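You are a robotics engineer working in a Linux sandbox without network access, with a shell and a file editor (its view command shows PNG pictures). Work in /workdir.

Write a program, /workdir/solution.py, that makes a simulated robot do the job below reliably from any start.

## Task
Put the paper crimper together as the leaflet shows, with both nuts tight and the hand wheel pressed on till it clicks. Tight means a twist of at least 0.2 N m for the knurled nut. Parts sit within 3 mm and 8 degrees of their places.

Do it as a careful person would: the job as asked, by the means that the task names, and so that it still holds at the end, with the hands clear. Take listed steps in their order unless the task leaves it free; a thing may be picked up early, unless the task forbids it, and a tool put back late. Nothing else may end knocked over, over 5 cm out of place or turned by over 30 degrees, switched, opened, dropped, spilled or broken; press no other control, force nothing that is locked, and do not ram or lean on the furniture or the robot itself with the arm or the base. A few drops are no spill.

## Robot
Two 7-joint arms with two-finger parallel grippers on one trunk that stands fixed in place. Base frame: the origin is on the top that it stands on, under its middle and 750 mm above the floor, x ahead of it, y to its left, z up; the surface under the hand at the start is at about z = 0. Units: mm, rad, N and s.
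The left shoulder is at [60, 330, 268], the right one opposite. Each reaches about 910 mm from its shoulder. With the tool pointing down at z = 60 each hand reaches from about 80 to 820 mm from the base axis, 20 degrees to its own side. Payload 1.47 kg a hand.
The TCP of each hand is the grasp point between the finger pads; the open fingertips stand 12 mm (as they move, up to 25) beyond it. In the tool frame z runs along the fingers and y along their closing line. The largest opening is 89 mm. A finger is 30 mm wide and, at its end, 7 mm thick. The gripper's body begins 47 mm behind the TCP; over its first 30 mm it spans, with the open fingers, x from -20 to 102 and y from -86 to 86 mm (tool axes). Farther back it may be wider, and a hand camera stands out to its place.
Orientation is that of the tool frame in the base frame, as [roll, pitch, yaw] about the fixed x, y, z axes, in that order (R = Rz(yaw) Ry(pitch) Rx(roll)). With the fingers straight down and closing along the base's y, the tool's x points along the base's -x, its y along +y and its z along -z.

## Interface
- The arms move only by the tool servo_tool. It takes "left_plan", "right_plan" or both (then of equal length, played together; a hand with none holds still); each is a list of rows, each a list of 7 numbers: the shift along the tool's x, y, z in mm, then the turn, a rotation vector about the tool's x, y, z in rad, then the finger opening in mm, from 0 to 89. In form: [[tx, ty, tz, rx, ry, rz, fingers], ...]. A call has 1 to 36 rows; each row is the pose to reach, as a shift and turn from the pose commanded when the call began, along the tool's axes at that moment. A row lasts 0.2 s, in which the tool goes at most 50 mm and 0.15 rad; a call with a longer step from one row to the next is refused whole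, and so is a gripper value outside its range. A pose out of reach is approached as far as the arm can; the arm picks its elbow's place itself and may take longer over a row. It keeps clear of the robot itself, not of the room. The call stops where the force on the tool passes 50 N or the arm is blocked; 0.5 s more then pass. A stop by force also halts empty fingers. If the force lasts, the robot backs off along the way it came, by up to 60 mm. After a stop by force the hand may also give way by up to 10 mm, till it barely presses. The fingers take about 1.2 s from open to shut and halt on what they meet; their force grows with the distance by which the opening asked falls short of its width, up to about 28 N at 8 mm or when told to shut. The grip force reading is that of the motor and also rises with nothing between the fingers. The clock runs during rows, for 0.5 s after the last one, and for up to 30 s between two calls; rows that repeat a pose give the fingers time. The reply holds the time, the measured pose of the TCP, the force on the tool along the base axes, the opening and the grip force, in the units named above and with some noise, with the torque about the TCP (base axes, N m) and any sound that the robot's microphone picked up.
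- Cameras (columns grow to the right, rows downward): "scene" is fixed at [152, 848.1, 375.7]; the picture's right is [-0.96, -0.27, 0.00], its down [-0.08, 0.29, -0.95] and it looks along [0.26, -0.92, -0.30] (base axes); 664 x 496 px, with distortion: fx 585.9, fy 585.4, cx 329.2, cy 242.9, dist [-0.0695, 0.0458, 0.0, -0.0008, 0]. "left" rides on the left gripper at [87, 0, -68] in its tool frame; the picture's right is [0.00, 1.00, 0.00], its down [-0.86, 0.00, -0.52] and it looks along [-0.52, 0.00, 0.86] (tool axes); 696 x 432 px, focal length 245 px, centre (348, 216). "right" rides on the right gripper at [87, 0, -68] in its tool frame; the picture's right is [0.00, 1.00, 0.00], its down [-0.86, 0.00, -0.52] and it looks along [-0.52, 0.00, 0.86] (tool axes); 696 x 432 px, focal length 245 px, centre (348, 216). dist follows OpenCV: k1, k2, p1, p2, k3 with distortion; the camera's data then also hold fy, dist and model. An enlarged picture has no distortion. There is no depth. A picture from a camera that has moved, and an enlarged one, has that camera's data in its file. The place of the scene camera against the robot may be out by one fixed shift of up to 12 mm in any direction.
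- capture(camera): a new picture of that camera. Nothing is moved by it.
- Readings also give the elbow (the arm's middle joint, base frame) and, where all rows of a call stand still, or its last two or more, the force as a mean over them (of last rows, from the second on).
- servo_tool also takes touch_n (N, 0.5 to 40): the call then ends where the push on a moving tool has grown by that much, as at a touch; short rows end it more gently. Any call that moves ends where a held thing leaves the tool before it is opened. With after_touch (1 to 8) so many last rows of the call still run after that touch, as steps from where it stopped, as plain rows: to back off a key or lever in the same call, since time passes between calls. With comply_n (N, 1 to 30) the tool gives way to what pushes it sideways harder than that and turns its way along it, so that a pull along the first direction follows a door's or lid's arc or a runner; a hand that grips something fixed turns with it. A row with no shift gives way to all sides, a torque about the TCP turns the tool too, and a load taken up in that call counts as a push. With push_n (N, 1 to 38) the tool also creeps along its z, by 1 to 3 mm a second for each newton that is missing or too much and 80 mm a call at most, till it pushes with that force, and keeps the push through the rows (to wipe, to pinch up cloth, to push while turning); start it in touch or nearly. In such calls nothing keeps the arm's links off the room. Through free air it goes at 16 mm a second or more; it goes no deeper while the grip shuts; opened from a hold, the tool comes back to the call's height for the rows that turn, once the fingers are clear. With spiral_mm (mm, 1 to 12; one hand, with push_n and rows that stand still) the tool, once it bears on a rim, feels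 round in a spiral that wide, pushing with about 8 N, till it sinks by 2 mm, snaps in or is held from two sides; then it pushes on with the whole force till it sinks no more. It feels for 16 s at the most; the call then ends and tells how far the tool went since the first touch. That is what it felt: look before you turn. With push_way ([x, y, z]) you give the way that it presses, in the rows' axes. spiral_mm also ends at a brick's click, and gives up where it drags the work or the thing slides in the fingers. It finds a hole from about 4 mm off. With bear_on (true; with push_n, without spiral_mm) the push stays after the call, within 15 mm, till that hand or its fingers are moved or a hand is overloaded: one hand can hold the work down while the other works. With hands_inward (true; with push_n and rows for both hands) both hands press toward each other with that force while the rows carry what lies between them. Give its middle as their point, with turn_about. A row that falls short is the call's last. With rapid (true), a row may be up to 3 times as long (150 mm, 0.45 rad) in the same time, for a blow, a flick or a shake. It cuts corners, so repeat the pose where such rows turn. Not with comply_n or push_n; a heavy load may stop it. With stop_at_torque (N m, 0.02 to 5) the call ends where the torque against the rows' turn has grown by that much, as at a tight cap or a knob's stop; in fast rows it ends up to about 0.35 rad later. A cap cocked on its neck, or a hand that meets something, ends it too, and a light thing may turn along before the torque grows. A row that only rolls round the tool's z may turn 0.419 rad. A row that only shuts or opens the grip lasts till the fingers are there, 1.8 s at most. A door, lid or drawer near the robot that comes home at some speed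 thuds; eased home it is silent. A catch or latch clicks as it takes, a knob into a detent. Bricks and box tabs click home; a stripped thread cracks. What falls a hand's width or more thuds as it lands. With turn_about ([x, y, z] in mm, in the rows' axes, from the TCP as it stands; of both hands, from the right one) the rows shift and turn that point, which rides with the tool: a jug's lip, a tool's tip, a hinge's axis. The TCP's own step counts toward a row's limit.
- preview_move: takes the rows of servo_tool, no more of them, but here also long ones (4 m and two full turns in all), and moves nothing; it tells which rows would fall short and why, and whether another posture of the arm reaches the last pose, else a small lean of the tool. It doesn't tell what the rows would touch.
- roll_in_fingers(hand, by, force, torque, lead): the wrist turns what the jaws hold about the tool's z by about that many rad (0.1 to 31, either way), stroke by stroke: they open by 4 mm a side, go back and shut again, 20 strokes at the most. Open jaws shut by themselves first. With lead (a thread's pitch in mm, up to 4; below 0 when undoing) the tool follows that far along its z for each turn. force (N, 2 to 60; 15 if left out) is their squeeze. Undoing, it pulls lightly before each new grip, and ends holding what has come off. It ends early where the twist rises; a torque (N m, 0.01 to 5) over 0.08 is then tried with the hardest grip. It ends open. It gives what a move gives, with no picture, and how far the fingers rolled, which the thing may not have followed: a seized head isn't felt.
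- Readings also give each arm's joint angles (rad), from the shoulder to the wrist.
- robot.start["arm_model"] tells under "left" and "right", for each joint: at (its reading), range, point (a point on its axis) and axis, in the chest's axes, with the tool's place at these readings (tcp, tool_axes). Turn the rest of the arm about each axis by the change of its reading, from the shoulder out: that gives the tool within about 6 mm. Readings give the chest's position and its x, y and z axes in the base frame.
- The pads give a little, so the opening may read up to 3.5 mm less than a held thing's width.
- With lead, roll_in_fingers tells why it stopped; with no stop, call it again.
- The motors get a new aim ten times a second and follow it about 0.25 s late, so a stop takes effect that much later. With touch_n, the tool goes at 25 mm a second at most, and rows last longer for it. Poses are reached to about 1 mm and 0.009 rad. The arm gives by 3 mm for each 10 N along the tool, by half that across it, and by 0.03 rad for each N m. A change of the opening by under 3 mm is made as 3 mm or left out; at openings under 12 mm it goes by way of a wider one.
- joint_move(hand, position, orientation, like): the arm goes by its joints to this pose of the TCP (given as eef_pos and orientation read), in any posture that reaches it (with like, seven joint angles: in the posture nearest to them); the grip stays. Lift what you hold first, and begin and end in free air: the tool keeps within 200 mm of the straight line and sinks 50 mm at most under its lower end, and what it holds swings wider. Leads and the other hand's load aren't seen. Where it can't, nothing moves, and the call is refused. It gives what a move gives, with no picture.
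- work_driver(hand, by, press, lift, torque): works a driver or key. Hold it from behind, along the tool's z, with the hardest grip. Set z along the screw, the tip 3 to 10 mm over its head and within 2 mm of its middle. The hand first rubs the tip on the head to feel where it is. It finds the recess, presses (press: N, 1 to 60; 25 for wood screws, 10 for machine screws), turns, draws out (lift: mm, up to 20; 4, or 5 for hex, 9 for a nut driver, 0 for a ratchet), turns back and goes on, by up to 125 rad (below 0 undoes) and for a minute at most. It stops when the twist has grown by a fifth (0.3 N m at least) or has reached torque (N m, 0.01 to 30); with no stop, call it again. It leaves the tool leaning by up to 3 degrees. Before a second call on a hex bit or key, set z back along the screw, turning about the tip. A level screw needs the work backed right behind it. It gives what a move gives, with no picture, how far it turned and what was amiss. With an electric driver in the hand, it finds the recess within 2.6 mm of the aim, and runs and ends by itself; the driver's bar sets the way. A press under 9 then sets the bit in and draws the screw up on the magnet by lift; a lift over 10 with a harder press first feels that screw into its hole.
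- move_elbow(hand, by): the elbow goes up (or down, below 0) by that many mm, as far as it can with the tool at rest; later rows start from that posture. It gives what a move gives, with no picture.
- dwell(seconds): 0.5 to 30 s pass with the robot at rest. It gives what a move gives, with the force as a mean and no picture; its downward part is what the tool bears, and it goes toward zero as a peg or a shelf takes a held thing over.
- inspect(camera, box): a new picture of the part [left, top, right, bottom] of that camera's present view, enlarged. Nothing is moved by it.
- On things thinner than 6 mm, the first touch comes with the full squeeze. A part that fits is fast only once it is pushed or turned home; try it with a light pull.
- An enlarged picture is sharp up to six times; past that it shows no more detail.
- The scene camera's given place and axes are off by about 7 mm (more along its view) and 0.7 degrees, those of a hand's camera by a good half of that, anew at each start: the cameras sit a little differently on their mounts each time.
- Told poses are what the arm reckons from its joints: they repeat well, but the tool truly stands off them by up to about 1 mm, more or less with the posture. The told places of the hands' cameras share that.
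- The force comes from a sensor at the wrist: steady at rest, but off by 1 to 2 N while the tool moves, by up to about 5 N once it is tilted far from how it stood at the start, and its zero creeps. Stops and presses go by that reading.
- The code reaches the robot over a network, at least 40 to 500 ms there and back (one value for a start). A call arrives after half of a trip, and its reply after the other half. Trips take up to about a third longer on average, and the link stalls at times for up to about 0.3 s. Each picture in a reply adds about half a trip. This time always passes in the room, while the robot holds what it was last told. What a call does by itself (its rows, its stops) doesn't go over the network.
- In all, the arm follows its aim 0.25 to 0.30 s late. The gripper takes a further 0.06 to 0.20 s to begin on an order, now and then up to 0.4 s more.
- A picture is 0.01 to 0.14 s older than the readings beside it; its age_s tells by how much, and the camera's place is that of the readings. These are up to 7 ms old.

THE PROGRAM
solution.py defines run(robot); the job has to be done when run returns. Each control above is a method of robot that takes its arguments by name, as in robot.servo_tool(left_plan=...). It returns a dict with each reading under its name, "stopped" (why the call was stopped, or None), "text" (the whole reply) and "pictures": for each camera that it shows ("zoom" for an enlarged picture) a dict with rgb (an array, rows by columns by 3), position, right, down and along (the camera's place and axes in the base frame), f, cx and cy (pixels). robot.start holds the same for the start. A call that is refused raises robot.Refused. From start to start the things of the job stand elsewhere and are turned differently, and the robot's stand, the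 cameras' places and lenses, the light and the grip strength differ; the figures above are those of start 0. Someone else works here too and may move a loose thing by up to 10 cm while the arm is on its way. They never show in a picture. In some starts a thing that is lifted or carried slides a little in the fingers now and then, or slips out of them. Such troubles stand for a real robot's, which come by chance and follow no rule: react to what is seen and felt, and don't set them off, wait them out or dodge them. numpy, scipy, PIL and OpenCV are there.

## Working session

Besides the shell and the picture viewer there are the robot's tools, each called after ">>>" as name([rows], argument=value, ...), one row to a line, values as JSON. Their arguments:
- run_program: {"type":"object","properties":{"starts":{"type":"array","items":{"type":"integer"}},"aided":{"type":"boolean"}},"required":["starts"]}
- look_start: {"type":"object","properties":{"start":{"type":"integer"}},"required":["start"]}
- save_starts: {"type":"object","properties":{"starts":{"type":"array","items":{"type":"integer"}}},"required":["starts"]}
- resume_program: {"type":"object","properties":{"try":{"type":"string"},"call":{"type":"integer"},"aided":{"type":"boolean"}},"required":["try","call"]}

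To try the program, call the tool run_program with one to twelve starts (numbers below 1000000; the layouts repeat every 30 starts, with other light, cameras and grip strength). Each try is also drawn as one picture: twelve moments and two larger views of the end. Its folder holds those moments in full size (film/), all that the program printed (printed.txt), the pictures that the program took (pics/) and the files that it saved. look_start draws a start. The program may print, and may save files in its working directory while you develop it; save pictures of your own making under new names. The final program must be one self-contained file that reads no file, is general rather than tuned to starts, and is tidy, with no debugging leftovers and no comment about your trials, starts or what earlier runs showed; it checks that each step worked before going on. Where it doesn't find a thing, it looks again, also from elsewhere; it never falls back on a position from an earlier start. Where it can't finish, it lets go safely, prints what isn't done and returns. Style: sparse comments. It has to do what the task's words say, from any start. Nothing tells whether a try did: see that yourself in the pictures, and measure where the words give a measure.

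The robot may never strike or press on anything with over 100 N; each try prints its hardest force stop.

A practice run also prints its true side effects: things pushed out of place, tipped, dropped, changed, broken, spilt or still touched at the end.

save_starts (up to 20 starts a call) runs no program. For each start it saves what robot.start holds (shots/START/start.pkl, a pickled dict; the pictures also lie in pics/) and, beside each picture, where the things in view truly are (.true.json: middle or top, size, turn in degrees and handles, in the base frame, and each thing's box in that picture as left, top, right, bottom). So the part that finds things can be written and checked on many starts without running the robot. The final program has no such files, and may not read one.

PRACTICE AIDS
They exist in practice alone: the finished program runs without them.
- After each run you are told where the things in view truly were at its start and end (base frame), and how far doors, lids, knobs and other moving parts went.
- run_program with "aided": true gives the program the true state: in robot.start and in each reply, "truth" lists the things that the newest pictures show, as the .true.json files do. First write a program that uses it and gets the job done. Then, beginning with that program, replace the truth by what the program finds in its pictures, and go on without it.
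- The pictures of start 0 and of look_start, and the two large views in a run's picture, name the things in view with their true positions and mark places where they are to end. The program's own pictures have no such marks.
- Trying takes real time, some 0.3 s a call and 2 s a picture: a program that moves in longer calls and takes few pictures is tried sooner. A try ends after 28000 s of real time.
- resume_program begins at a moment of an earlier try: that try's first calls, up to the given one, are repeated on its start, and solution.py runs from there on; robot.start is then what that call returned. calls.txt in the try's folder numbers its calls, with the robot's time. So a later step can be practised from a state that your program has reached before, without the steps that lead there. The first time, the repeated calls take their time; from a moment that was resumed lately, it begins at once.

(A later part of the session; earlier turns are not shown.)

```bash
cd /workdir; cat src/b_vision.py src/c_arm.py
```

```text
# ---------------------------------------------------------------- fitting shapes to pictures

OPPONENT = np.array([[0.33, 0.34, 0.33], [0.9, -0.9, 0], [0.35, 0.35, -0.7]])
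COARSE = (8, 8, 5, 5, 3, 3, 2, 1.2, 0.8)
NEAR = (4, 3, 2, 2, 1.2, 0.8)
FINE = (1.5, 1, 0.7, 0.5)
UNSEEN, TABLE, BOARD, TEAL, BRASS, BLACK, STEEL, PINK, MAGENTA, OTHER = range(10)
CELL, CORNER, GRID = 2.0, np.array([-60.0, -680.0]), (360, 680)


class View:
    """One picture of a hand's camera."""

    def __init__(self, picture, arm):
        u, _, v = np.linalg.svd(np.c_[picture["right"], picture["down"], picture["along"]])
        self.arm, self.told = arm, pose(picture["position"], u @ v)
        self.tool = self.told @ inv(CAMERA)
        self.fingers = Shape([*finger_boxes(arm.opening), BODY_BOXES[0]], step=50)
        self.f, self.centre = picture["f"], np.array([picture["cx"], picture["cy"]]) - 0.5
        self.rgb = picture["rgb"]
        self.size = np.array(self.rgb.shape[1::-1])

    @property
    def T(self):
        return self.told @ self.arm.mount

    @property
    def eye(self):
        return self.T[:3, 3]

    @cached_property
    def tones(self):
        return cv2.GaussianBlur(cv2.transform(self.rgb.astype(np.float32), OPPONENT), (0, 0), 0.8)

    def hues(self):
        r, g, b = cv2.split(np.log(cv2.GaussianBlur(self.rgb.astype(np.float32), (0, 0), 0.8) + 6))
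        return np.dstack([r - g, g - b, g])

    @cached_property
    def colours(self):
        """A colour class for each pixel, judged against the table's own tint."""
        red, yellow, light = (self.hues() - self.arm.tint).transpose(2, 0, 1)
        wooden = (yellow > -0.045) & (yellow < 0.27) & (np.abs(red - 0.5 * yellow) < 0.06) & (light > -1)
        grey = (np.abs(red) < 0.16) & (np.abs(yellow + 0.1) < 0.2)
        rules = {BOARD: wooden & (yellow > 0.065), TABLE: wooden, TEAL: (red < -0.22) & (yellow < 0.1),
                 BRASS: (yellow > 0.4) & (red > -0.15), BLACK: grey & (light < -0.8),
                 STEEL: grey & (yellow < -0.045) & (red < 0.03), MAGENTA: (red > 0.3) & (yellow < -0.36),
                 PINK: (red > 0.26) & (yellow < -0.15)}
        classes = np.select(list(rules.values()), list(rules), OTHER).astype(np.uint8)
        classes[self.silhouette(self.fingers, self.tool, 2.5) > 0] = UNSEEN
        v, u = np.ogrid[:self.size[1], :self.size[0]]
        u, v = (u - self.centre[0]) / self.f, (v - self.centre[1]) / self.f
        classes[(v > 0.58) | (self.T[2, 0] * u + self.T[2, 1] * v + self.T[2, 2] > -0.2)] = UNSEEN
        return classes

    def silhouette(self, shape, T, grow=0.0):
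        mask = np.zeros(self.rgb.shape[:2], np.uint8)
        for solid in shape.solids:
            uv, q = self.project(apply(T, solid + grow * np.sign(solid - solid.mean(0))))
            if q[:, 2].min() > 5:
                cv2.fillConvexPoly(mask, cv2.convexHull(np.round(uv * 4).astype(np.int32)), 1, shift=2)
        return mask

    def from_above(self, z):
        """The colour classes laid onto the table's grid, as if everything were at height z."""
        K = np.array([[self.f, 0, self.centre[0]], [0, self.f, self.centre[1]], [0, 0, 1]])
        H = K @ self.T[:3, :3].T @ np.c_[CELL * Y, CELL * X, np.r_[CORNER, z] - self.eye]
        return cv2.warpPerspective(self.colours, H, GRID[::-1], flags=cv2.INTER_NEAREST | cv2.WARP_INVERSE_MAP)

    def project(self, points):
        q = (points - self.eye) @ self.T[:3, :3]
        return self.centre + self.f * q[..., :2] / np.maximum(q[..., 2:], 1), q

    def rays(self, pixels):
        return unit(np.c_[(pixels - self.centre) / self.f, np.ones(len(pixels))]) @ self.T[:3, :3].T

    def match(self, shape, T, reach, others=()):
        """For each visible edge point of the shape, the offset in mm to the best edge of the picture within reach."""
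        eye = apply(inv(T), self.eye)
        points, facing, crease = shape.edges(eye)
        i = np.flatnonzero(facing)
        i = i[shape.cover(points[i], eye, -0.35) == 0]
        world = apply(T, points[i])
        uv, q = self.project(world)
        seen = (q[:, 2] > 20) & (uv > 3).all(1) & (uv < self.size - 4).all(1)
        seen &= cover([(self.fingers, self.tool), *others], world, self.eye, 0.6) == 0
        if seen.sum() < 8:
            return None
        i, world, uv, q = i[seen], world[seen], uv[seen], q[seen]
        t = unit(self.project(world + 0.1 * shape.t[i] @ T[:3, :3].T)[0] - uv)
        n = np.c_[-t[:, 1], t[:, 0]]
        span = int(np.clip(reach * self.f / q[:, 2].mean(), 3, 60))
        k = np.arange(-span - 2, span + 3)
        grid = uv[:, None, None] + k[:, None, None] * n[:, None, None] + np.c_[[-2, 0, 2]] * t[:, None, None]
        profile = cv2.remap(self.tones, grid.astype(np.float32).reshape(len(i), -1, 2), None, cv2.INTER_LINEAR,
                            borderMode=cv2.BORDER_REPLICATE).reshape(len(i), len(k), 3, 3).sum(2) / 3
        g = np.linalg.norm(profile[:, 2:] - profile[:, :-2], axis=2) / 2
        peak = g[:, 1:-1] * ((g[:, 1:-1] >= g[:, :-2]) & (g[:, 1:-1] > g[:, 2:])) * 60 / (profile[:, 2:-2, 0] + 30)
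        j = (peak / (peak + 4) * np.exp(-0.5 * (k[2:-2] / (0.7 * span)) ** 2)).argmax(1)
        row = np.arange(len(j))
        a, b, c = g[row, j], g[row, j + 1], g[row, j + 2]
        offset = j - span + np.clip(0.5 * (a - c) / np.minimum(a - 2 * b + c, -1e-6), -0.5, 0.5)
        strength = peak[row, j] ** 2 / (peak[row, j] ** 2 + 4)
        way = np.c_[n, -(n * q[:, :2]).sum(1) / q[:, 2]] @ self.T[:3, :3].T
        return world, way, offset * q[:, 2] / self.f, strength, np.where(crease[i], 0.25, 1.0)


def robust_step(J, r, w, reach, stiffness, pull):
    x = np.zeros(J.shape[1])
    for scale in (1, 0.5, 0.3):
        u = w / (1 + ((r - J @ x) / (scale * reach)) ** 2) ** 2
        x = np.linalg.solve((J.T * u) @ J + stiffness, (J.T * u) @ r + pull)
    return x


def fit(shape, T, views, reaches=NEAR, others=(), prior=None, slack=0.35):
    """Fits the pose of a shape to the edges in the views. Gives it with the share of edges that agree.
    prior: a pose, the axes to judge in, and the expected error along and about each of them."""
    for reach in reaches:
        found = [m for m in (view.match(shape, T, reach, others) for view in views) if m]
        if not found:
            return T, 0.0
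        world, way, r, strength, weight = map(np.concatenate, zip(*found))
        J = np.c_[way, np.cross(world - T[:3, 3], way)]
        stiffness, pull = np.diag([0.01] * 3 + [0.03 * shape.radius ** 2] * 3), np.zeros(6)
        if prior:
            axes = np.kron(np.eye(2), prior[1])
            hold = axes @ np.diag(0.3 / np.square(prior[2])) @ axes.T
            stiffness, pull = stiffness + hold, hold @ between(T, prior[0])
        x = robust_step(J, r, strength * weight, reach, stiffness, pull)
        T = nudged(T, x)
    return T, float((strength * weight * np.exp(-0.5 * ((r - J @ x) / slack) ** 2)).sum() / weight.sum())


def support(shape, T, view, others):
    """How much of the picture's level edges a pose explains: these tell how a part sits between the fingers."""
    found = view.match(shape, T, 0.7, others)
    if not found:
        return 0.0
    _, way, r, strength, weight = found
    crosswise = np.maximum(1 - (way @ view.T[:3, 0]) ** 2, 0) ** 2
    return (crosswise * np.sqrt(weight) * (strength * np.exp(-0.5 * (r / 0.35) ** 2) - 0.25)).sum()


def calibrate(arm, views, T):
    """Finds the camera's true place on its mount from views of the frame, and gives the frame's pose."""
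    for reach in (10, 8, 6, 5, 4, 3, 2, 2, 1.2, 0.8):
        rows = []
        for view in views:
            found = view.match(FRAME, T, reach)
            if found:
                world, way, r, strength, weight = found
                R = view.told[:3, :3]
                rows.append(np.c_[way, np.cross(world - T[:3, 3], way), -way @ R,
                                  -np.cross(world - view.eye, way) @ R, r, strength * weight])
        if not rows:
            raise Failed("the frame is out of sight")
        rows = np.vstack(rows)
        hold = 0.3 / np.r_[np.inf, np.inf, 0.5, 0.003, 0.003, np.inf, 4, 4, 4, 0.01, 0.01, 0.01] ** 2
        error = np.r_[between(T, level(T)), -between(np.eye(4), arm.mount)]
        x = robust_step(rows[:, :12], rows[:, 12], rows[:, 13], reach, np.diag(hold + 1e-3), hold * error)
        T, arm.mount = nudged(T, x[:6]), nudged(arm.mount, x[6:])
    return T


# ---------------------------------------------------------------- the arms

CAMERA = pose([86.6, 0, -67.5], np.c_[Y, [-0.856, 0, -0.517], [-0.517, 0, 0.856]])
UPPER_ARM, FOREARM = np.array([52.5, 0, 293]), np.array([-77.5, 0, 342.5])
HAND = skin([*finger_boxes(38), *BODY_BOXES], 18)
TRAVEL_HEIGHT = 250
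MOST_STRAIN = 1.45

Posture = namedtuple("Posture", "strain joints elbow wrist")


class Arm:
    def __init__(self, robot, side):
        self.robot, self.side = robot, side
        model = robot.start["arm_model"][side]
        self.limits = np.array(model["range"])
        self.shoulder = np.array(robot.start["chest position"]) + model["point"][0]
        self.outward = np.array([1, np.sign(self.shoulder[1]), 1])
        self.mirror = np.where(np.arange(7) % 2, 1, np.sign(model["axis"][0][2]))
        self.mount, self.tint, self.heard = np.eye(4), None, ""
        self.read(robot.start)
        self.aim, self.asked = self.T, 89.0
        self.kind, self.width, self.held, self.origin = None, 0.0, None, None
        self.parked, self.spurned = False, []

    def call(self, control, **arguments):
        try:
            return self.read(getattr(self.robot, control)(**arguments))
        except self.robot.Refused as why:
            raise Failed(f"{control} was refused: {why}") from None

    def read(self, reply):
        def get(name):
            return np.array(reply[f"{self.side}_{name}"], float)
        self.T = pose(get("eef_pos"), Rotation.from_euler("xyz", get("orientation")).as_matrix())
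        self.joints, self.opening = get("joint angles"), float(get("opening"))
        self.force, self.torque = get("ft_force"), get("torque")
        self.heard += reply.get("heard") or ""
        return reply

    def postures(self, T):
        """Joint angles, elbow and wrist for each of a range of angles of the last joint."""
        q7 = np.linspace(-2.9, 2.9, 59)
        R6 = T[:3, :3] @ rz(np.pi - q7)
        wrist = T[:3, 3] - 150 * T[:3, 2] + R6 @ [76, 0, -97]
        d = wrist - self.shoulder
        a, b = np.linalg.norm(UPPER_ARM), np.linalg.norm(FOREARM)
        with np.errstate(invalid="ignore"):
            q4 = (np.arccos(((d * d).sum(1) - a * a - b * b) / (2 * a * b))
                  + np.arctan2(UPPER_ARM[0], UPPER_ARM[2]) - np.arctan2(FOREARM[0], FOREARM[2]))
            v = ry(-q4) @ UPPER_ARM + FOREARM
            d6 = np.einsum("nij,ni->nj", R6, d)
            q6 = np.arctan2(-d6[:, 0], d6[:, 2]) - np.arccos(v[:, 2] / np.hypot(d6[:, 0], d6[:, 2]))
        R5 = R6 @ ry(-q6)
        d5 = np.einsum("nij,ni->nj", R5, d) * np.sign(v[:, :1])
        q5 = -np.arctan2(d5[:, 1], d5[:, 0])
        R3 = R5 @ rz(-q5) @ ry(-q4)
        w = np.where(R3[:, 2, 0] < 0, 1, -1)
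        q = np.c_[np.arctan2(w * R3[:, 1, 2], w * R3[:, 0, 2]), w * np.arccos(np.clip(R3[:, 2, 2], -1, 1)),
                  np.arctan2(w * R3[:, 2, 1], -w * R3[:, 2, 0]), q4, q5, q6, q7]
        return q * self.mirror, self.shoulder + R3 @ UPPER_ARM, wrist

    def crowding(self, R, origins):
        """For each place of the tool, what it costs to be that near to the arms' columns or the mast between them."""
        x, y, z = np.moveaxis(HAND @ R.T + np.reshape(origins, (-1, 1, 3)), 2, 0)
        column = np.hypot(x - self.shoulder[0], np.abs(y) - abs(self.shoulder[1])) - 85 - 6 * (z < 45)
        room = np.minimum(column, np.hypot(x, y) - 70).min(1)
        return np.where(room > 0, 0.1 * np.maximum(12 - room, 0), np.inf)

    def posture(self, T):
        """The easiest posture for a pose. Its strain is infinite where there is none."""
        q, elbow, wrist = self.postures(T)
        room = np.minimum(q - self.limits[:, 0], self.limits[:, 1] - q).min(1)
        strain = (4 * np.maximum(0.3 - room, 0) + np.maximum(540 - elbow[:, 2], 0) / 150
                  + 0.3 * np.abs(q[:, 4]) + 2 * np.maximum(0.5 - q[:, 5], 0))
        strain[~((room > 0.03) & (q[:, 5] > 0.15) & (elbow[:, 2] > 300) & (wrist[:, 2] > 130))] = np.inf
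        i = strain.argmin()
        return Posture(strain[i], q[i], elbow[i], wrist[i])

    def spurns(self, T):
        """How often the arm has failed at or above this pose."""
        return sum(alike(shifted(T, Z * (P[2, 3] - T[2, 3])), P, 30, 0.2) for P in self.spurned)

    def rows(self, targets, steps):
        rows, last, back = [], self.aim, inv(self.aim)
        for target, step in zip(targets, steps):
            d = between(last, target)
            n = max(1, int(np.ceil(max(np.linalg.norm(d[:3]) / step, np.linalg.norm(d[3:]) / 0.13))))
            for k in range(1, n + 1):
                T = back @ nudged(last, d * k / n)
                rows.append([*map(float, T[:3, 3]), *map(float, rotvec(T[:3, :3])), self.asked])
            last = target
        return rows

    def play(self, rows, **options):
        return self.call("servo_tool", **{self.side + "_plan": rows}, **options)

    def note_aim(self, aim):
        """Rows count from the commanded pose, which the arm meets only to half a step."""
        give = 0.6 + 0.3 * np.linalg.norm(self.force), 0.005 + 0.03 * np.linalg.norm(self.torque)
        bound = np.repeat(give, 3)
        self.aim = nudged(self.T, np.clip(between(self.T, aim), -bound, bound))

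    def check_load(self):
        if self.kind and self.opening < self.width - 5:
            self.call("dwell", seconds=0.7)
            self.width = self.opening
            if self.opening < 8:
                self.kind = None
                raise Lost("it slipped out of the fingers")

    def move(self, *targets, step=30, **options):
        """Goes in straight lines through the poses, step mm a row. Tells whether nothing stopped it."""
        steps = np.broadcast_to(step, len(targets)).astype(float)
        while len(rows := self.rows(targets, steps)) > 35 and steps.min() < 45:
            steps = np.minimum(steps * 1.1, 45)
        start, stopped = self.aim, self.play(rows + rows[-1:], **options)["stopped"]
        if not stopped:
            self.note_aim(targets[-1])
        elif "row's line" in stopped:
            d = between(start, targets[-1])
            self.note_aim(nudged(start, d * (between(start, self.T)[:3] @ d[:3]) / max(d[:3] @ d[:3], 1e-6)))
        else:
            self.aim = self.T
        self.check_load()
        return not stopped

    def reach(self, T, step=30):
        self.move(T, step=step)
        if not alike(self.T, T, 3, 0.04):
            self.spurned.append(T)
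            raise Failed(f"the {self.side} hand fell short")

    def grip(self, opening):
        self.asked = float(np.clip(opening, 0, 89))
        self.kind = self.kind if opening == 0 else None
        self.play([[0.0] * 6 + [self.asked]] * 3)

    def spin(self, angle, lead=0.0, **options):
        """Rolls the tool about its own axis, advancing by lead in a turn."""
        n = int(abs(angle) / 0.41) + 1
        rows = [[0.0, 0.0, float(lead * a / FULL), 0.0, 0.0, float(a), self.asked] for a in np.linspace(0, angle, n + 1)[1:]]
        aim, stopped = self.aim, self.play(rows, **options)["stopped"]
        self.note_aim(self.T if stopped else aim @ pose(Z * lead * angle / FULL, rot(Z * angle)))
        return not stopped

    def raised(self, T):
        """The pose, lifted until the hand and its load pass over everything."""
        points = np.vstack([HAND, apply(self.held, self.kind.shape.corners)]) if self.kind else HAND
        return shifted(T, Z * max(0, TRAVEL_HEIGHT - apply(T, points)[:, 2].min()))

    def rise(self):
        up = self.raised(self.aim)
        if up[2, 3] > self.aim[2, 3] + 5:
            self.move(up, step=40)

    def swing(self, T, like):
        """Goes to a pose by the joints. Tells whether the robot found a way."""
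        angles = Rotation.from_matrix(T[:3, :3]).as_euler("xyz")
        try:
            self.call("joint_move", hand=self.side, position=T[:3, 3].tolist(), orientation=angles.tolist(), like=like.tolist())
        except Failed:
            return False
        self.note_aim(T)
        self.check_load()
        if not alike(self.T, T, 5, 0.06):
            raise Failed(f"the {self.side} arm stopped on its way")
        return True

    def bearing(self, T):
        return np.arctan2(*(T[:2, 3] - self.shoulder[:2])[::-1])

    def easy(self, bearing, reach, roll):
        """A high, upright pose with its joint angles, that far from the column and with the last joint near roll."""
        place = np.r_[self.shoulder[:2], 380] + rot(Z * bearing) @ X * reach
        poses = [self.raised(pose(place, R @ DOWN)) for R in rz(np.arange(24) * FULL / 24)]
        options = [(T, posture.joints) for T in poses if (posture := self.posture(T)).strain < 1]
        return min(options, key=lambda option: abs(option[1][6] - roll))

    def travel(self, T):
        """Goes up, and over to above the pose: at once where the robot finds a way, else by easy stopovers."""
        self.rise()
        self.parked, posture = False, self.posture(T)
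        like = posture.joints if posture.strain < np.inf else self.joints
        ends = [self.bearing(T), 370, like[6]], [self.bearing(self.T), 370, self.joints[6]]
        over, stops = self.raised(T), [self.easy(*stop) for stop in np.linspace(*ends, 3)]
        while not self.swing(over, like):
            reached = next((i for i, stop in enumerate(stops) if self.swing(*stop)), None)
            if not stops:
                self.move(over)
            if reached is None:
                break
            stops = stops[:reached]
        if not alike(self.T, over, 5, 0.06):
            self.spurned.append(T)
            raise Failed(f"the {self.side} arm finds no way there")

    def face(self, eyes, target):
        """Brings the camera to one of the eyes, looking at the target. Tells whether it got there."""
        options = []
        for eye, roll in itertools.product(eyes, np.arange(16) * FULL / 16):
            T = self.raised(pose(eye, align(Z, unit(target - eye)) @ rot(Z * roll)) @ inv(CAMERA))
            posture = self.posture(T)
            if T[2, 2] < -0.6 and posture.strain < 2 and self.crowding(T[:3, :3], T[:3, 3]) == 0:
                options.append((posture.strain + 2.5 * T[2, 2] + 0.05 * np.abs(posture.joints - self.joints).max(), T))
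        for _, T in sorted(options, key=lambda option: option[0])[:12:3]:
            try:
                self.travel(T)
                return True
            except Failed:
                continue
        return False

    def park(self):
        """Stretches out to its own side, which keeps the elbow out of the other arm's way too."""
        if not self.parked:
            self.travel(self.easy(0.9 * self.outward[1], 450, self.joints[6])[0])
            self.parked = True

    def capture(self):
        return View(self.robot.capture(camera=self.side)["pictures"][self.side], self)

    def look(self, points, border=8.0):
        """An enlarged picture that holds the points."""
        q = apply(inv(self.T @ CAMERA @ self.mount), np.reshape(points, (-1, 3)))
        depth = np.maximum(q[:, 2:], 30)
        uv, size = 245 * q[:, :2] / depth + [348, 216], np.array([696, 432])
        scale = np.clip(((np.ptp(uv, axis=0) + 490 * border / depth.mean()) / size).max(), 1 / 6, 1)
        half = size * scale / 2
        mid = np.clip((uv.min(0) + uv.max(0)) / 2, half, size - half)
        box = np.r_[mid - half, mid + half].round().astype(int).tolist()
        return View(self.robot.inspect(camera=self.side, box=box)["pictures"]["zoom"], self)
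```

```bash
cd /workdir; cat src/d_parts.py src/e_table.py src/f_plan.py
```

```text
# ---------------------------------------------------------------- the parts

class Kind:
    """A kind of part.
    footprint: its length and width from above.
    rests: the ways it can lie, handiest first, each as its upward direction and the turn after which it looks the same.
    pinches: the closing direction, the width and the points that the pads can bear on.
    spins: the turns that leave it the same.
    drop: how far it may slide down to its seat once let go."""

    def __init__(self, name, shape, colour, footprint, rests, pinches, spins, drop=1.0):
        self.name, self.shape, self.colour, self.footprint = name, shape, colour, footprint
        self.rests, self.pinches, self.drop = rests, pinches, drop
        self.spins, self.smooth = [turn(v) for v in spins], len(spins) > 12

    def ups(self, rests):
        return [spin[:3, :3] @ up for up, _ in rests for spin in self.spins]

    def standing(self, R, ground):
        middle = R @ self.shape.middle
        return pose(ground - [middle[0], middle[1], (self.shape.corners @ R[2]).min()], R)

    def tidied(self, T):
        """A smooth round part's turn about its axis is free: choose the one with its y axis level."""
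        across = np.cross(Z, T[:3, 2])
        if not self.smooth or np.linalg.norm(across) < 1e-3:
            return T
        return pose(T[:3, 3], np.c_[np.cross(unit(across), T[:3, 2]), unit(across), T[:3, 2]])


def tipped(degrees):
    return rot(Y * np.radians(degrees)) @ Z


def around(n):
    return [Z * FULL * k / n for k in range(n)]


def patch(middle, a, b):
    u, v = np.meshgrid(np.linspace(-1, 1, 9), np.linspace(-1, 1, 9))
    return middle + np.outer(u, a) + np.outer(v, b)


def diameters(n, width, points, first=0.0):
    return [(R @ Y, width, points @ R.T) for R in rz(first + np.arange(n) * np.pi / n)]


def block(name, colour, drop):
    def flanges(way):
        return np.vstack([patch(u * 8.2 * X, 0.8 * X, 12 * way) for u in ENDS])
    pinches = [(X, 19.6, patch(0, 12 * Y, 12 * Z)), (Y, 26, flanges(Z)), (Z, 26, flanges(Y))]
    return Kind(name, BLOCK, colour, (22, 22), [(Z, np.pi), (Y, np.pi), (X, np.pi)], pinches,
                [0 * X, np.pi * X, np.pi * Y, np.pi * Z], drop)


ROLLER_PINCHES = diameters(36, 29, patch(0, 4 * X, 14 * Z))
BASE = Kind("frame", FRAME, TEAL, (150, 110), [(Z, np.pi)], [], around(2))
BEARING_BLOCK = block("bearing block", BRASS, 50)
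PRESSURE_BLOCK = block("pressure block", BLACK, 5)
DRIVE = Kind("drive roller", DRIVE_ROLLER, STEEL, (120, 24), [(X, FULL)], ROLLER_PINCHES, around(36))
IDLER = Kind("top roller", TOP_ROLLER, PINK, (78, 28), [(X, np.pi)], ROLLER_PINCHES, around(36))
PLATE = Kind("bridge plate", BRIDGE, TEAL, (128, 52), [(Z, np.pi), (Y, FULL), (-Z, np.pi)],
             [(Y, 14.2, patch(19 * Z, 14 * X, 7 * Z)), (X, 32, patch(19 * Z, 5 * Y, 7 * Z))], around(2))
KNURLED_NUT = Kind("nut", NUT, STEEL, (22, 22), [(Z, 0.1), (X, FULL), (-Z, 0.1), (tipped(53), FULL)],
                   diameters(12, 26.4, patch(3.25 * Z, 2 * X, 5.25 * Z)), around(24))
HAND_WHEEL = Kind("hand wheel", WHEEL, MAGENTA, (40, 40), [(Z, FULL / 12), (X, FULL), (-Z, FULL / 12), (tipped(36), FULL)],
                  diameters(6, 45, patch(-0.6 * Z, 7 * X, 6.5 * Z), FULL / 24), around(12))
KINDS = [BEARING_BLOCK, PRESSURE_BLOCK, DRIVE, IDLER, PLATE, KNURLED_NUT, HAND_WHEEL]


# ---------------------------------------------------------------- the table

LEVELS = np.r_[np.arange(3, 60, 3), np.arange(60, 200, 8), 200, 230, 260]
BOARD_TOP = 9.0
PLACES = np.dstack(np.indices(GRID)) * CELL + CORNER
ROBOT_SIDE = (PLACES[..., 0] < 120) | (np.hypot(PLACES[..., 0] - 60, np.abs(PLACES[..., 1]) - 330) < 90)


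def cells(points):
    i = np.rint((np.asarray(points)[..., :2] - CORNER) / CELL).astype(int)
    return i[..., 0].clip(0, GRID[0] - 1), i[..., 1].clip(0, GRID[1] - 1)


def disc(radius):
    n = 2 * int(round(radius / CELL)) + 1
    return cv2.getStructuringElement(cv2.MORPH_ELLIPSE, (n, n))


def relief(shape, T):
    """The height of a shape over the table's grid."""
    heights = np.zeros(GRID, np.float32)
    for solid in shape.solids:
        points = apply(T, solid)
        mask = np.zeros(GRID, np.uint8)
        hull = cv2.convexHull(np.rint((points[:, 1::-1] - CORNER[::-1]) / CELL * 8).astype(np.int32))
        heights = np.maximum(heights, cv2.fillConvexPoly(mask, hull, 1, shift=3) * np.float32(points[:, 2].max()))
    return heights


def votes(views, colour, z):
    """For each cell, the share of the views that show this colour there."""
    maps = np.array([view.from_above(z) for view in views])
    return ((maps == colour).sum(0) / ((maps != UNSEEN).sum(0) + 0.5)).astype(np.float32)


class Table:
    """What stands on the table: all the space that no picture has looked through to bare wood."""

    def __init__(self, views):
        self.bare = np.zeros((len(LEVELS), *GRID), np.uint8)
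        for view in views:
            self.carve(view)
        self.ground = np.zeros(GRID, np.float32)
        wood, board = votes(views, TABLE, BOARD_TOP), votes(views, BOARD, BOARD_TOP)
        mask = cv2.morphologyEx(((board > wood) & (PLACES[..., 0] > 60)).astype(np.uint8), cv2.MORPH_OPEN, disc(8))
        for outline in cv2.findContours(cv2.morphologyEx(mask, cv2.MORPH_CLOSE, disc(10)), cv2.RETR_EXTERNAL,
                                        cv2.CHAIN_APPROX_NONE)[0]:
            if cv2.contourArea(outline) * CELL ** 2 > 15000:
                cv2.fillConvexPoly(self.ground, np.rint(cv2.boxPoints(cv2.minAreaRect(outline))).astype(np.int32), BOARD_TOP)

    def carve(self, view):
        for bare, z in zip(self.bare, LEVELS):
            if z < view.eye[2] - 30:
                classes = view.from_above(z)
                bare += ((classes == TABLE) | (classes == BOARD)) & (bare < 2)

    def heights(self):
        """The top of what stands on each cell. Space that floats higher up is only out of sight."""
        heights, rising = self.ground.copy(), np.zeros(GRID, bool)
        for bare, z, top in zip(self.bare, LEVELS, np.r_[LEVELS[1:], 300]):
            rising = (bare < 1 + (z < 100)) & (z > self.ground) & (rising | (z < 45))
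            heights[rising] = top
        return np.where(ROBOT_SIDE, self.ground, heights)

    def take(self, shape, T):
        self.bare[:, cv2.dilate(relief(shape, T), disc(4)) > 0] = 2

    def put(self, shape, T):
        self.bare[LEVELS[:, None, None] < relief(shape, T)] = 0


def spots(kind, views, skip=0):
    """Where things of the kind's colour and size lie, likeliest first, each with its turn."""
    shares = votes(views, kind.colour, 12 if kind is BASE else 22) * (skip == 0)
    half = np.array(kind.footprint) / 2
    n = int((np.hypot(*half) + 20) / CELL)
    x, y = np.mgrid[-n:n + 1, -n:n + 1] * CELL
    yaws, scores = np.arange(0, np.pi, np.pi / 30 if half[0] > half[1] else np.pi), []
    for yaw in yaws:
        beyond = np.maximum(np.abs(x * np.cos(yaw) + y * np.sin(yaw)) - half[0],
                            np.abs(y * np.cos(yaw) - x * np.sin(yaw)) - half[1])
        inside, rim = beyond < 0, (beyond > 2) & (beyond < 16)
        scores.append(cv2.filter2D(shares, -1, (inside / inside.sum() - rim / rim.sum()).astype(np.float32)))
    score = np.max(scores, 0) * (np.abs(PLACES - [320, 0]) < [235, 570]).all(2) * ~ROBOT_SIDE
    peaks = np.argwhere((score == cv2.dilate(score, np.ones((17, 17)))) & (score > 0.17))
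    return [(PLACES[i, j], yaws[np.argmax([s[i, j] for s in scores])])
            for i, j in sorted(peaks, key=lambda p: -score[p[0], p[1]])]


def overlap(kind, T, views, others):
    """How well the shape covers the part's colour: the share of it that has this colour, less what spills over."""
    inside, beside = [], []
    for view in views:
        v, u = 3 * np.argwhere((view.silhouette(kind.shape, T, 3) * (view.colours != UNSEEN))[::3, ::3]).T
        behind = view.eye + 800 * view.rays(np.c_[u, v])
        own, rest = cover([(kind.shape, T)], behind, view.eye), cover(others, behind, view.eye, 0.5)
        inside.append(view.colours[v, u][own > rest])
        beside.append(view.colours[v, u][own + rest == 0])
    inside, beside = np.concatenate(inside), np.concatenate(beside)
    if len(inside) < 20:
        return 0.0
    return (inside == kind.colour).mean() - (beside == kind.colour).sum() / len(inside)


def centred(kind, views, point):
    """The point where the lines of sight to a small part's colour meet."""
    for _ in range(3):
        A, b = np.eye(3) * 0.05, point * 0.05
        for view in views:
            uv, q = view.project(point)
            pixels = np.argwhere(view.colours == kind.colour)[:, ::-1]
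            pixels = pixels[np.linalg.norm(pixels - uv, axis=1) < (kind.shape.radius + 2) * view.f / q[2]]
            if len(pixels) > 100:
                ray = unit(view.rays(pixels).mean(0))
                across = np.eye(3) - np.outer(ray, ray)
                A, b = A + across, b + across @ view.eye
        point = np.linalg.solve(A, b)
    return point


def locate(kind, views, place, yaw, ground, others=()):
    """Tries every way that a part can lie at a place. Gives the best pose and how well it fits."""
    if kind.footprint[0] > kind.footprint[1]:
        turns, shifts = np.pi, [rot(Z * yaw) @ X * d for d in (-8, 0, 8)]
    else:
        turns, shifts = np.pi / 8, [0]
        place = centred(kind, views, np.r_[place, ground[cells(place)] + 12])[:2]
    foot = np.r_[place, ground[cells(place + 6 * ring(8)[:, :2])].mean()]
    starts = [kind.standing(rot(Z * (yaw + a)) @ align(up, Z), foot + shift) for up, span in kind.rests
              for a in np.arange(0, span - 0.01, turns) for shift in shifts]
    rough = sorted((fit(kind.shape, T, views, COARSE[1:6], others, slack=0.8) for T in starts), key=lambda t: -t[1])
    close = [fit(kind.shape, T, views, NEAR[2:] + FINE[2:], others) for T, _ in rough[:6]]
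    T, score = max(close, key=lambda t: t[1] + 0.5 * overlap(kind, t[0], views, others))
    T = kind.tidied(T)
    up = max(kind.ups(kind.rests), key=lambda up: T[2, :3] @ up)
    if T[2, :3] @ up > 0.988:
        flat = pose(T[:3, 3], align(T[:3, :3] @ up, Z) @ T[:3, :3])
        flat, again = fit(kind.shape, flat, views, FINE, others, (flat, np.eye(3), [5, 5, 5, 1e-4, 1e-4, 1]))
        if again > score - 0.04:
            T, score = kind.tidied(flat), again
    return T, score * (overlap(kind, T, views, others) > 0.2)


# ---------------------------------------------------------------- choosing grasps

Grasp = namedtuple("Grasp", "R origins costs width rough")
Goal = namedtuple("Goal", "T cost drop seat")
Plan = namedtuple("Plan", "cost arm tool width gap rough goal")

GAPS = np.array([13.0, 7.0])
BODY = skin(BODY_BOXES, 11)
LEAST_UPRIGHT = 0.47
TALL = 130


@cache
def finger_points(width, gap):
    return np.vstack([skin(finger_boxes(width + gap), 5), skin(finger_boxes(width)[:2], 5)])


def rough_pinches(kind, T):
    """Pinches across whatever edges stand out. The part may swivel in them, so they only serve to shift it."""
    for across in ring(24)[:12] @ T[:3, :3]:
        reach = kind.shape.p @ across
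        points = kind.shape.p[(reach > reach.max() - 1.5) | (reach < reach.min() + 1.5)]
        middle = (reach.max() + reach.min()) / 2
        if np.ptp(reach) < 60:
            yield across, round(np.ptp(reach)) + 1.5, points + np.outer(middle - points @ across, across)


def grasps(kind, T, rough=False):
    """Each turn of the tool that can take the part, with the places for it, in the part's axes."""
    up, faces = T[2, :3], skin(kind.shape.boxes, 4)
    for across, width, points in rough_pinches(kind, T) if rough else kind.pinches:
        if abs(across @ up) > 0.55:
            continue
        tip, middle = fingertip(width), points.mean(0)
        shoulders = faces[np.abs((faces - middle) @ across) > width / 2 + 1] - middle
        offsets = np.array([[x, 0, tip - depth] for x in (-12, -9, -4.5, 0, 4.5, 9, 12) for depth in range(-7, 15, 2)])
        for side, lean in itertools.product(ENDS, np.radians(np.arange(-60, 61, 7.5))):
            along = rot(across * lean) @ unit(across * (across @ up) - up)
            R = np.c_[np.cross(side * across, along), side * across, along]
            x, _, z = np.moveaxis((points - middle) @ R + offsets[:, None], 2, 0)
            covered = (np.abs(x) < 14) & (z < tip - 1.5)
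            count = covered.sum(1) + 1e-9
            spread = sum((v * v * covered).sum(1) / count - ((v * covered).sum(1) / count) ** 2 for v in (x, z))
            x, y, z = np.moveaxis(shoulders @ R + offsets[:, None], 2, 0)
            struck = ((np.abs(x) < 17.5) & (np.abs(y) < width / 2 + 20) & (z < tip + 2)).any(1)
            rear = ((kind.shape.corners - middle) @ along).min() + offsets[:, 2]
            good = (count > (0.6 if rough else 0.25) * len(points)) & (spread > 2.3 ** 2) & ~struck & (rear > -42)
            costs = (0.8 * (1 - count / len(points)) + 5 / np.sqrt(spread + 1) - 0.5
                     + 0.003 * offsets[:, 0] ** 2 + 0.01 * np.abs(tip - 9 - offsets[:, 2]))
            if good.any() and along @ up < -LEAST_UPRIGHT:
                yield Grasp(R, middle - offsets[good] @ R.T, costs[good], width, rough)


class Room:
    """Judges poses of the hand against what stands on the table.
    hull: heights that err on the large side, so that their very rim may be touched at a cost. known: exact heights.
    Tall things may have thin tips and topple easily: they get a wider berth."""

    def __init__(self, hull, known):
        self.heights = np.maximum(cv2.morphologyEx(hull, cv2.MORPH_OPEN, disc(2)), known)
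        self.firm = np.maximum(cv2.erode(hull, disc(4)), known)
        tall = cv2.dilate(cv2.morphologyEx((hull > TALL).astype(np.float32), cv2.MORPH_OPEN, disc(8)), disc(12))
        self.wider = {r: cv2.dilate(np.maximum(self.firm, tall * (TALL + 80)), disc(r)) for r in (8, 20, 50)}
        self.near = cv2.dilate(self.heights, disc(4))
        self.judged = {}

    def dips(self, R, origins, points, *maps):
        """For each map and origin, how far the points reach below the heights."""
        points = points @ R.T
        rough = points + origins.mean(0)
        points = points[self.wider[50][cells(rough)] > rough[:, 2] - 30] + origins[:, None]
        where = cells(points)
        return [(heights[where] - points[..., 2]).max(1, initial=-30) for heights in maps]

    def strain(self, arm, T):
        posture = arm.posture(T)
        if posture.strain > MOST_STRAIN:
            return np.inf
        links = np.vstack([np.linspace(T[:3, 3] - 247 * T[:3, 2], posture.wrist, 3),
                           np.linspace(posture.wrist, posture.elbow, 8)])
        high = arm.posture(arm.raised(T)).strain
        if (self.wider[50][cells(links)] > links[:, 2] - 55).any() or high > MOST_STRAIN + 0.5:
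            return np.inf
        across = max(0, -T[1, 3] * arm.outward[1] - 150) / 80
        return max(posture.strain, high - 0.3) + across + 4 * arm.spurns(T)

    def costs(self, arm, grasp, T, gap, drop=0.0):
        """What it costs to have the part at T with each place of the grasp, and how far above T it must stay."""
        R, origins = T[:3, :3] @ grasp.R, apply(T, grasp.origins)
        key = (arm.side, (R.round(3) + 0).tobytes(), (origins.round(1) + 0).tobytes(), grasp.width, gap, drop)
        if key not in self.judged:
            self.judged[key] = np.full(len(origins), np.inf), np.zeros(len(origins))
            cost = self.strain(arm, pose(origins[grasp.costs.argmin()], R))
            if cost < np.inf:
                tips, *close = self.dips(R, origins, finger_points(grasp.width, gap), self.firm, self.heights, self.near)
                body, body_close = self.dips(R, origins, BODY, self.wider[8], self.wider[20])
                lift = np.maximum(np.maximum(tips + 1.5, body + 4), 0)
                cost += (0.2 * np.clip(close[0] + 1.5 - lift, 0, 8) + 0.12 * np.clip(close[1] + 4 - lift, 0, 6)
                         + 0.04 * np.clip(body_close + 10 - lift, 0, 10) + lift / (drop + 3)
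                         + 0.5 * np.arccos(np.clip(-R[2, 2], -1, 1)) + abs(R[2, 1]))
                if origins[0, 0] < 280:
                    cost += arm.crowding(R, origins)
                self.judged[key] = np.where(lift > drop, np.inf, cost), lift
        return self.judged[key]

    def search(self, arms, kind, T, goals, rough=False):
        """The cheapest way to take the part at T to one of the goals, or None."""
        turns = np.array([goal.T[2, :3] for goal in goals]).reshape(-1, 3)
        prices = np.array([goal.cost for goal in goals])
        leads = []
        for grasp, arm in itertools.product(grasps(kind, T, rough), arms):
            _, slant, upright = (turns @ grasp.R).T
            fitting = np.flatnonzero((upright < -LEAST_UPRIGHT) & (np.abs(slant) < 0.55))
            if len(fitting):
                picks = grasp.costs + [self.costs(arm, grasp, T, gap)[0] + 0.04 * (GAPS[0] - gap) for gap in GAPS]
                bounds = picks.min() + prices + 0.5 * np.arccos(np.clip(-upright, -1, 1)) + np.abs(slant)
                leads += [(bounds[i], arm, grasp, picks, goals[i]) for i in fitting if bounds[i] < np.inf]
        best = None
        for bound, arm, grasp, picks, goal in sorted(leads, key=lambda lead: lead[0])[:5000]:
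            if best and bound > best.cost:
                break
            total = picks + self.costs(arm, grasp, goal.T, GAPS[1], goal.drop)[0] + goal.cost
            g, i = np.unravel_index(total.argmin(), total.shape)
            if total[g, i] < (best.cost if best else np.inf):
                best = Plan(total[g, i], arm, pose(grasp.origins[i], grasp.R), grasp.width, GAPS[g], rough, goal)
        return best

    def best_goal(self, arm, goals):
        """The easiest goal for the part as the arm holds it, and how far above it the part must be let go."""
        tool = inv(arm.held)
        grasp, options = Grasp(tool[:3, :3], tool[None, :3, 3], np.zeros(1), arm.width, False), []
        for goal in goals:
            if (goal.T @ tool)[2, 2] < 0.07 - LEAST_UPRIGHT:
                cost, lift = self.costs(arm, grasp, goal.T, GAPS[1], goal.drop + 3)
                options.append((cost[0] + goal.cost + 0.3 * apart(arm.T, goal.T @ tool)[1], goal, lift[0]))
        cost, goal, lift = min(options, key=lambda option: option[0], default=(np.inf, None, 0))
        if cost == np.inf:
            raise Failed(f"the {arm.kind.name} can't be placed as it is held")
        return goal, lift

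    def clearings(self, ground, near):
        """Up to three free, flat places within easy reach, each with its cost."""
        flat = (self.heights <= ground) & (cv2.morphologyEx(ground, cv2.MORPH_GRADIENT, disc(2)) == 0)
        space = ndimage.distance_transform_edt(flat) * CELL
        free = ndimage.distance_transform_edt(self.heights <= ground) * CELL
        cost = (np.maximum(90 - free, 0) + 0.1 * np.linalg.norm(PLACES - near, axis=2)
                + 0.3 * np.abs(PLACES[..., 0] - 320) + 0.3 * np.maximum(np.abs(PLACES[..., 1]) - 300, 0))
        cost[(space < 30) | (PLACES[..., 0] < 220) | (PLACES[..., 0] > 450)] = np.inf
        places = []
        while len(places) < 3 and cost.min() < np.inf:
            i = np.unravel_index(cost.argmin(), GRID)
            places.append((np.r_[PLACES[i], ground[i]], cost[i] / 60))
            cost[np.linalg.norm(PLACES - PLACES[i], axis=2) < 70] = np.inf
        return places


def resting_goals(kind, ups, places):
    """The ways to set a part down at the places with one of these directions of its own upward."""
    turns = {}
    for up, yaw in itertools.product(ups, rz(np.arange(24) * FULL / 24)):
        R = yaw @ align(up, Z)
        turns[(R.round(2) + 0).tobytes()] = R
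    return [Goal(kind.standing(R, place), cost, 6.0, None) for R in turns.values() for place, cost in places]
```

```bash
cd /workdir; cat dev/log.py; cat dev/mk; ls dev; ls runs/030_start60 | head -30
```

```text
# ======== dev logging
import pickle, time, os
np.set_printoptions(precision=1, suppress=True, linewidth=200)
_S = dict(n=0, t=0, k=0, d=0, truth=[], fits=[])
def fmt(T): return f"{T[:3,3].round(1)}{np.degrees(rotvec(T[:3,:3])).round(0)}"
def say(*a): print(f"#{_S['n']} {_S['t']:.0f}s" + '  ' * _S['d'], *a, file=_LOG, flush=True)
_LOG = open('log.txt', 'w'); _print = print
def print(*a, **k):
    _print(*a, **k)
    if 'file' not in k: _print('>>>', *a, file=_LOG, flush=True)
class Spy:
    def __init__(s, r): s.r = r; s.start = r.start; s.Refused = r.Refused
    def __getattr__(s, name):
        f = getattr(s.r, name)
        def g(**k):
            _S['n'] += 1
            try: r = f(**k)
            except s.Refused as e: say('  REFUSED', name, str(e)[:20], np.array(k.get('position'))); raise
            _S['t'] = r.get('time_s', _S['t'])
            if r.get('truth'): _S['truth'] = r['truth']
            h = k.get('hand') or ('left' if 'left_plan' in k else 'right')
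            ex = {a: (v[:90] if isinstance(v, str) else v) for a, v in r.items() if not a.startswith(('left', 'right', 'chest')) and a not in ('text', 'time_s', 'pictures', 'truth', 'stops so far') and v}
            ex = {a: (v[8:20] + v[-22:] if a == 'stopped' and 'row' in v else v) for a, v in ex.items() if not a.startswith('stopped in')}
            if _S.get('press') and name == 'servo_tool': say('   press', np.array(r[h + '_eef_pos']), 'F', np.array(r[h + '_ft_force']), f"{np.linalg.norm(r[h + '_ft_force'][:2]):.1f}", 'M', np.array(r[h + '_torque']) * 100)
            if ex: say('  !', name, ex, np.array(r.get(h + '_eef_pos')), 'F', np.array(r.get(h + '_ft_force')), 'op', r.get(h + '_opening'))
            return r
        return g
def _draw(name, shape, T, views, others=()):
    ims = []
    for v in views:
        im = v.rgb[:, :, ::-1].copy(); M = v.match(shape, T, 1, others)
        if M is not None:
            for p, w in zip(v.project(M[0])[0], M[4]): cv2.circle(im, tuple(int(round(x)) for x in p), 1, (255, 0, 255) if w < 1 else (0, 0, 255), -1)
        ims.append(cv2.resize(im, (696, 432)))
    cv2.imwrite(f"v{_S['n']:04d}_{name}.jpg", np.hstack(ims), [cv2.IMWRITE_JPEG_QUALITY, 80])
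_fit = fit
def fit(shape, T, views, reaches=NEAR, others=(), prior=None, slack=0.35):
    r = _fit(shape, T, views, reaches, others, prior, slack); _S['fits'].append((shape, r[0], views, others, r[1], T)); return r
def _best(name):
    if not _S['fits']: return ''
    f = max(_S['fits'], key=lambda f: f[4]); _draw(name, *f[:4]); return f'{f[4]:.2f}'
def _wrap(cls, name, before=None, after=None):
    f = getattr(cls, name)
    def g(self, *a, **k):
        x = before(self, *a, **k) if before else None
        _S['d'] += 1; _S['fits'] = []
        try: r = f(self, *a, **k)
        except Failed as e: _S['d'] -= 1; say(name, 'FAILED', e, _best(name + '_fail')); _S['fits'] = []; raise
        _S['d'] -= 1
        if after: after(self, r, x, *a, **k)
        return r
    setattr(cls, name, g)
def _lean(P): return round(np.degrees(np.arccos(np.clip(-P[2, 2], -1, 1))))
def _heat(job, name):
    cv2.imwrite(f"v{_S['n']:04d}_{name}.png", cv2.applyColorMap((np.sqrt(np.clip(job.room().heights / 180, 0, 1)) * 255).astype(np.uint8), cv2.COLORMAP_TURBO)[::-1, ::-1])
_loc = locate
def locate(kind, views, place, yaw, ground, others=()):
    T, s = _loc(kind, views, place, yaw, ground, others); _draw('locate', kind.shape, T, views, others)
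    say('locate', kind.name, place, '->', fmt(T), 'up', T[2, :3].round(2), f'{s:.2f}', len(views)); return T, s
def _survey(s, r, x):
    say('survey', fmt(s.frame), [between(np.eye(4), a.mount)[:3] for a in s.arms], {k.name[:3]: [p.astype(int).tolist() for p, _ in v[:4]] for k, v in s.loose.items()}); _heat(s, 'survey')
_wrap(Job, 'survey', None, _survey)
def _plan(s, p, x, kind, T, *a):
    if p is None: say('plan NONE'); _heat(s, 'none'); pickle.dump((s.table.bare, s.table.ground, s.frame, T, kind.name, [(k.name, q.T) for k, q in s.built]), open(f"none{_S['n']}.pk", 'wb')); return
    say(f"plan {'ROUGH ' * p.rough}{p.arm.side} c{p.cost:.1f} w{p.width:.0f} g{p.gap:.0f} {_lean(T @ p.tool)}>{_lean(p.goal.T @ p.tool)}", 'seat' if p.goal.seat else p.goal.T[:3, 3])
_wrap(Job, 'plan', None, _plan)
_wrap(Job, 'pick', None, lambda s, r, x, k, T, p: say('picked', 'ov', _S['ov'], _best('pick'), 'op', p.arm.opening, 'held', between(inv(p.tool), p.arm.held)[:3], 'F', p.arm.force))
def _dm(A, B): d = between(A, B); return f"{d[:3]}{np.degrees(d[3:])}"
_wrap(Job, 'see_load', lambda s, a: a.held, lambda s, r, x, a: say('load', _best('load'), _dm(x, a.held)))
_wrap(Job, 'see_frame', lambda s, a: s.frame, lambda s, r, x, a: say('frame', _best('frame'), _dm(x, s.frame)))
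_wrap(Job, 'see_stub', None, lambda s, r, x, a, seat: say('stub', _best('stub'), seat.T[:3, 3]))
def _seated(s, r, x, k, seat):
    fs = [f for f in _S['fits'] if f[0] is k.shape]; _S['fits'] = fs
    say('SEATED' if r else 'NOT SEATED', k.name, 'ov', _S['ov'], _best('seated'), fs and _dm(inv(s.frame) @ max(fs, key=lambda f: f[4])[5], inv(s.frame) @ max(fs, key=lambda f: f[4])[1]))
_wrap(Job, 'seated', None, _seated)
_wrap(Job, 'release', lambda s, a: say('release', a.kind and fmt(inv(s.frame) @ a.T @ a.held), 'F', a.force, 'lean', _lean(a.T)))
for _n in ('insert', 'set_down', 'tighten', 'press'): _wrap(Job, _n, lambda s, *a, _n=_n, **k: say(_n))
_wrap(Job, 'stub_end', None, lambda s, r, x: say('end', r))
_run = run
def run(robot):
    t0 = time.time(); _run(Spy(robot)); say('real', round(time.time() - t0), 'cpu', round(time.process_time()))
_ov = overlap
def overlap(kind, T, views, others):
    r = _ov(kind, T, views, others); _S['ov'] = round(r, 2); return r

_look = Arm.look
def _lk(self, *a):
    _S['view'] = v = _look(self, *a); return v
Arm.look = _lk
def _pack(v): return dict(rgb=cv2.imencode('.jpg', v.rgb, [cv2.IMWRITE_JPEG_QUALITY, 95])[1], told=v.told, f=v.f, centre=v.centre, mount=v.arm.mount, tint=v.arm.tint, opening=v.arm.opening, side=v.arm.side)
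_sl = Job.see_load
def _see_load(s, arm):
    before, kind = arm.held, arm.kind
    try: _sl(s, arm)
    finally:
        with open('loads.pk', 'ab') as f: pickle.dump((_S['n'], kind.name, _pack(_S['view']), before, arm.held, s.frame, [(k.name, q.T) for k, q in s.built], arm.origin), f)
        _draw('load', kind.shape, _S['view'].tool @ arm.held, [_S['view']])
Job.see_load = _see_load
_pr = Job.press
def _press(s, arm, *a):
    _S['press'] = 1
    try:
        _pr(s, arm, *a)
        if EXTRA:
            A, d = arm.aim, unit(between(a[0](1), a[0](0))[:3])
            for k in (4, 6, 8, 10): arm.move(shifted(A, d * k), step=2)
            arm.move(shifted(A, d * 6), step=2)
    finally: _S['press'] = 0
Job.press = _press
EXTRA = 1
#!/bin/sh
cd /workdir; if [ "$1" = final ]; then cat src/*.py > solution.py; else cat src/*.py dev/log.py "$@" > solution.py; fi; python -c "import ast;ast.parse(open('/workdir/solution.py').read())"; python -m pyflakes solution.py 2>/dev/null | head
bott.py
dbg.py
e1.py
e1_blocks.py
e1_bridge.py
e1_nut.py
e1_nut2.py
e1_rollers.py
e1_wheel.py
exp_travel.py
f1.py
f2.py
f3.py
f4.py
f5.py
frametest.py
g1.py
k0.py
k1.py
ld.py
lib0.py
loadtest.py
log.py
mk
mont.py
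off.py
plantest.py
sub.py
t1.py
t2.py
t3.py
t4.py
t5.py
t6.py
t7.py
v0.py
x0.py
calls.txt
film
film.png
loads.pk
log.txt
pics
printed.txt
solution.py
v0046_survey.png
v0055_locate.jpg
v0063_pick.jpg
v0065_load.jpg
v0066_frame.jpg
v0069_load.jpg
v0070_frame.jpg
v0077_frame.jpg
v0078_seated.jpg
v0087_locate.jpg
v0096_pick.jpg
v0098_load.jpg
v0099_frame.jpg
v0102_load.jpg
v0103_frame.jpg
v0110_frame.jpg
v0111_seated.jpg
v0120_locate.jpg
v0128_pick.jpg
v0130_load.jpg
v0131_frame.jpg
v0134_load.jpg
```

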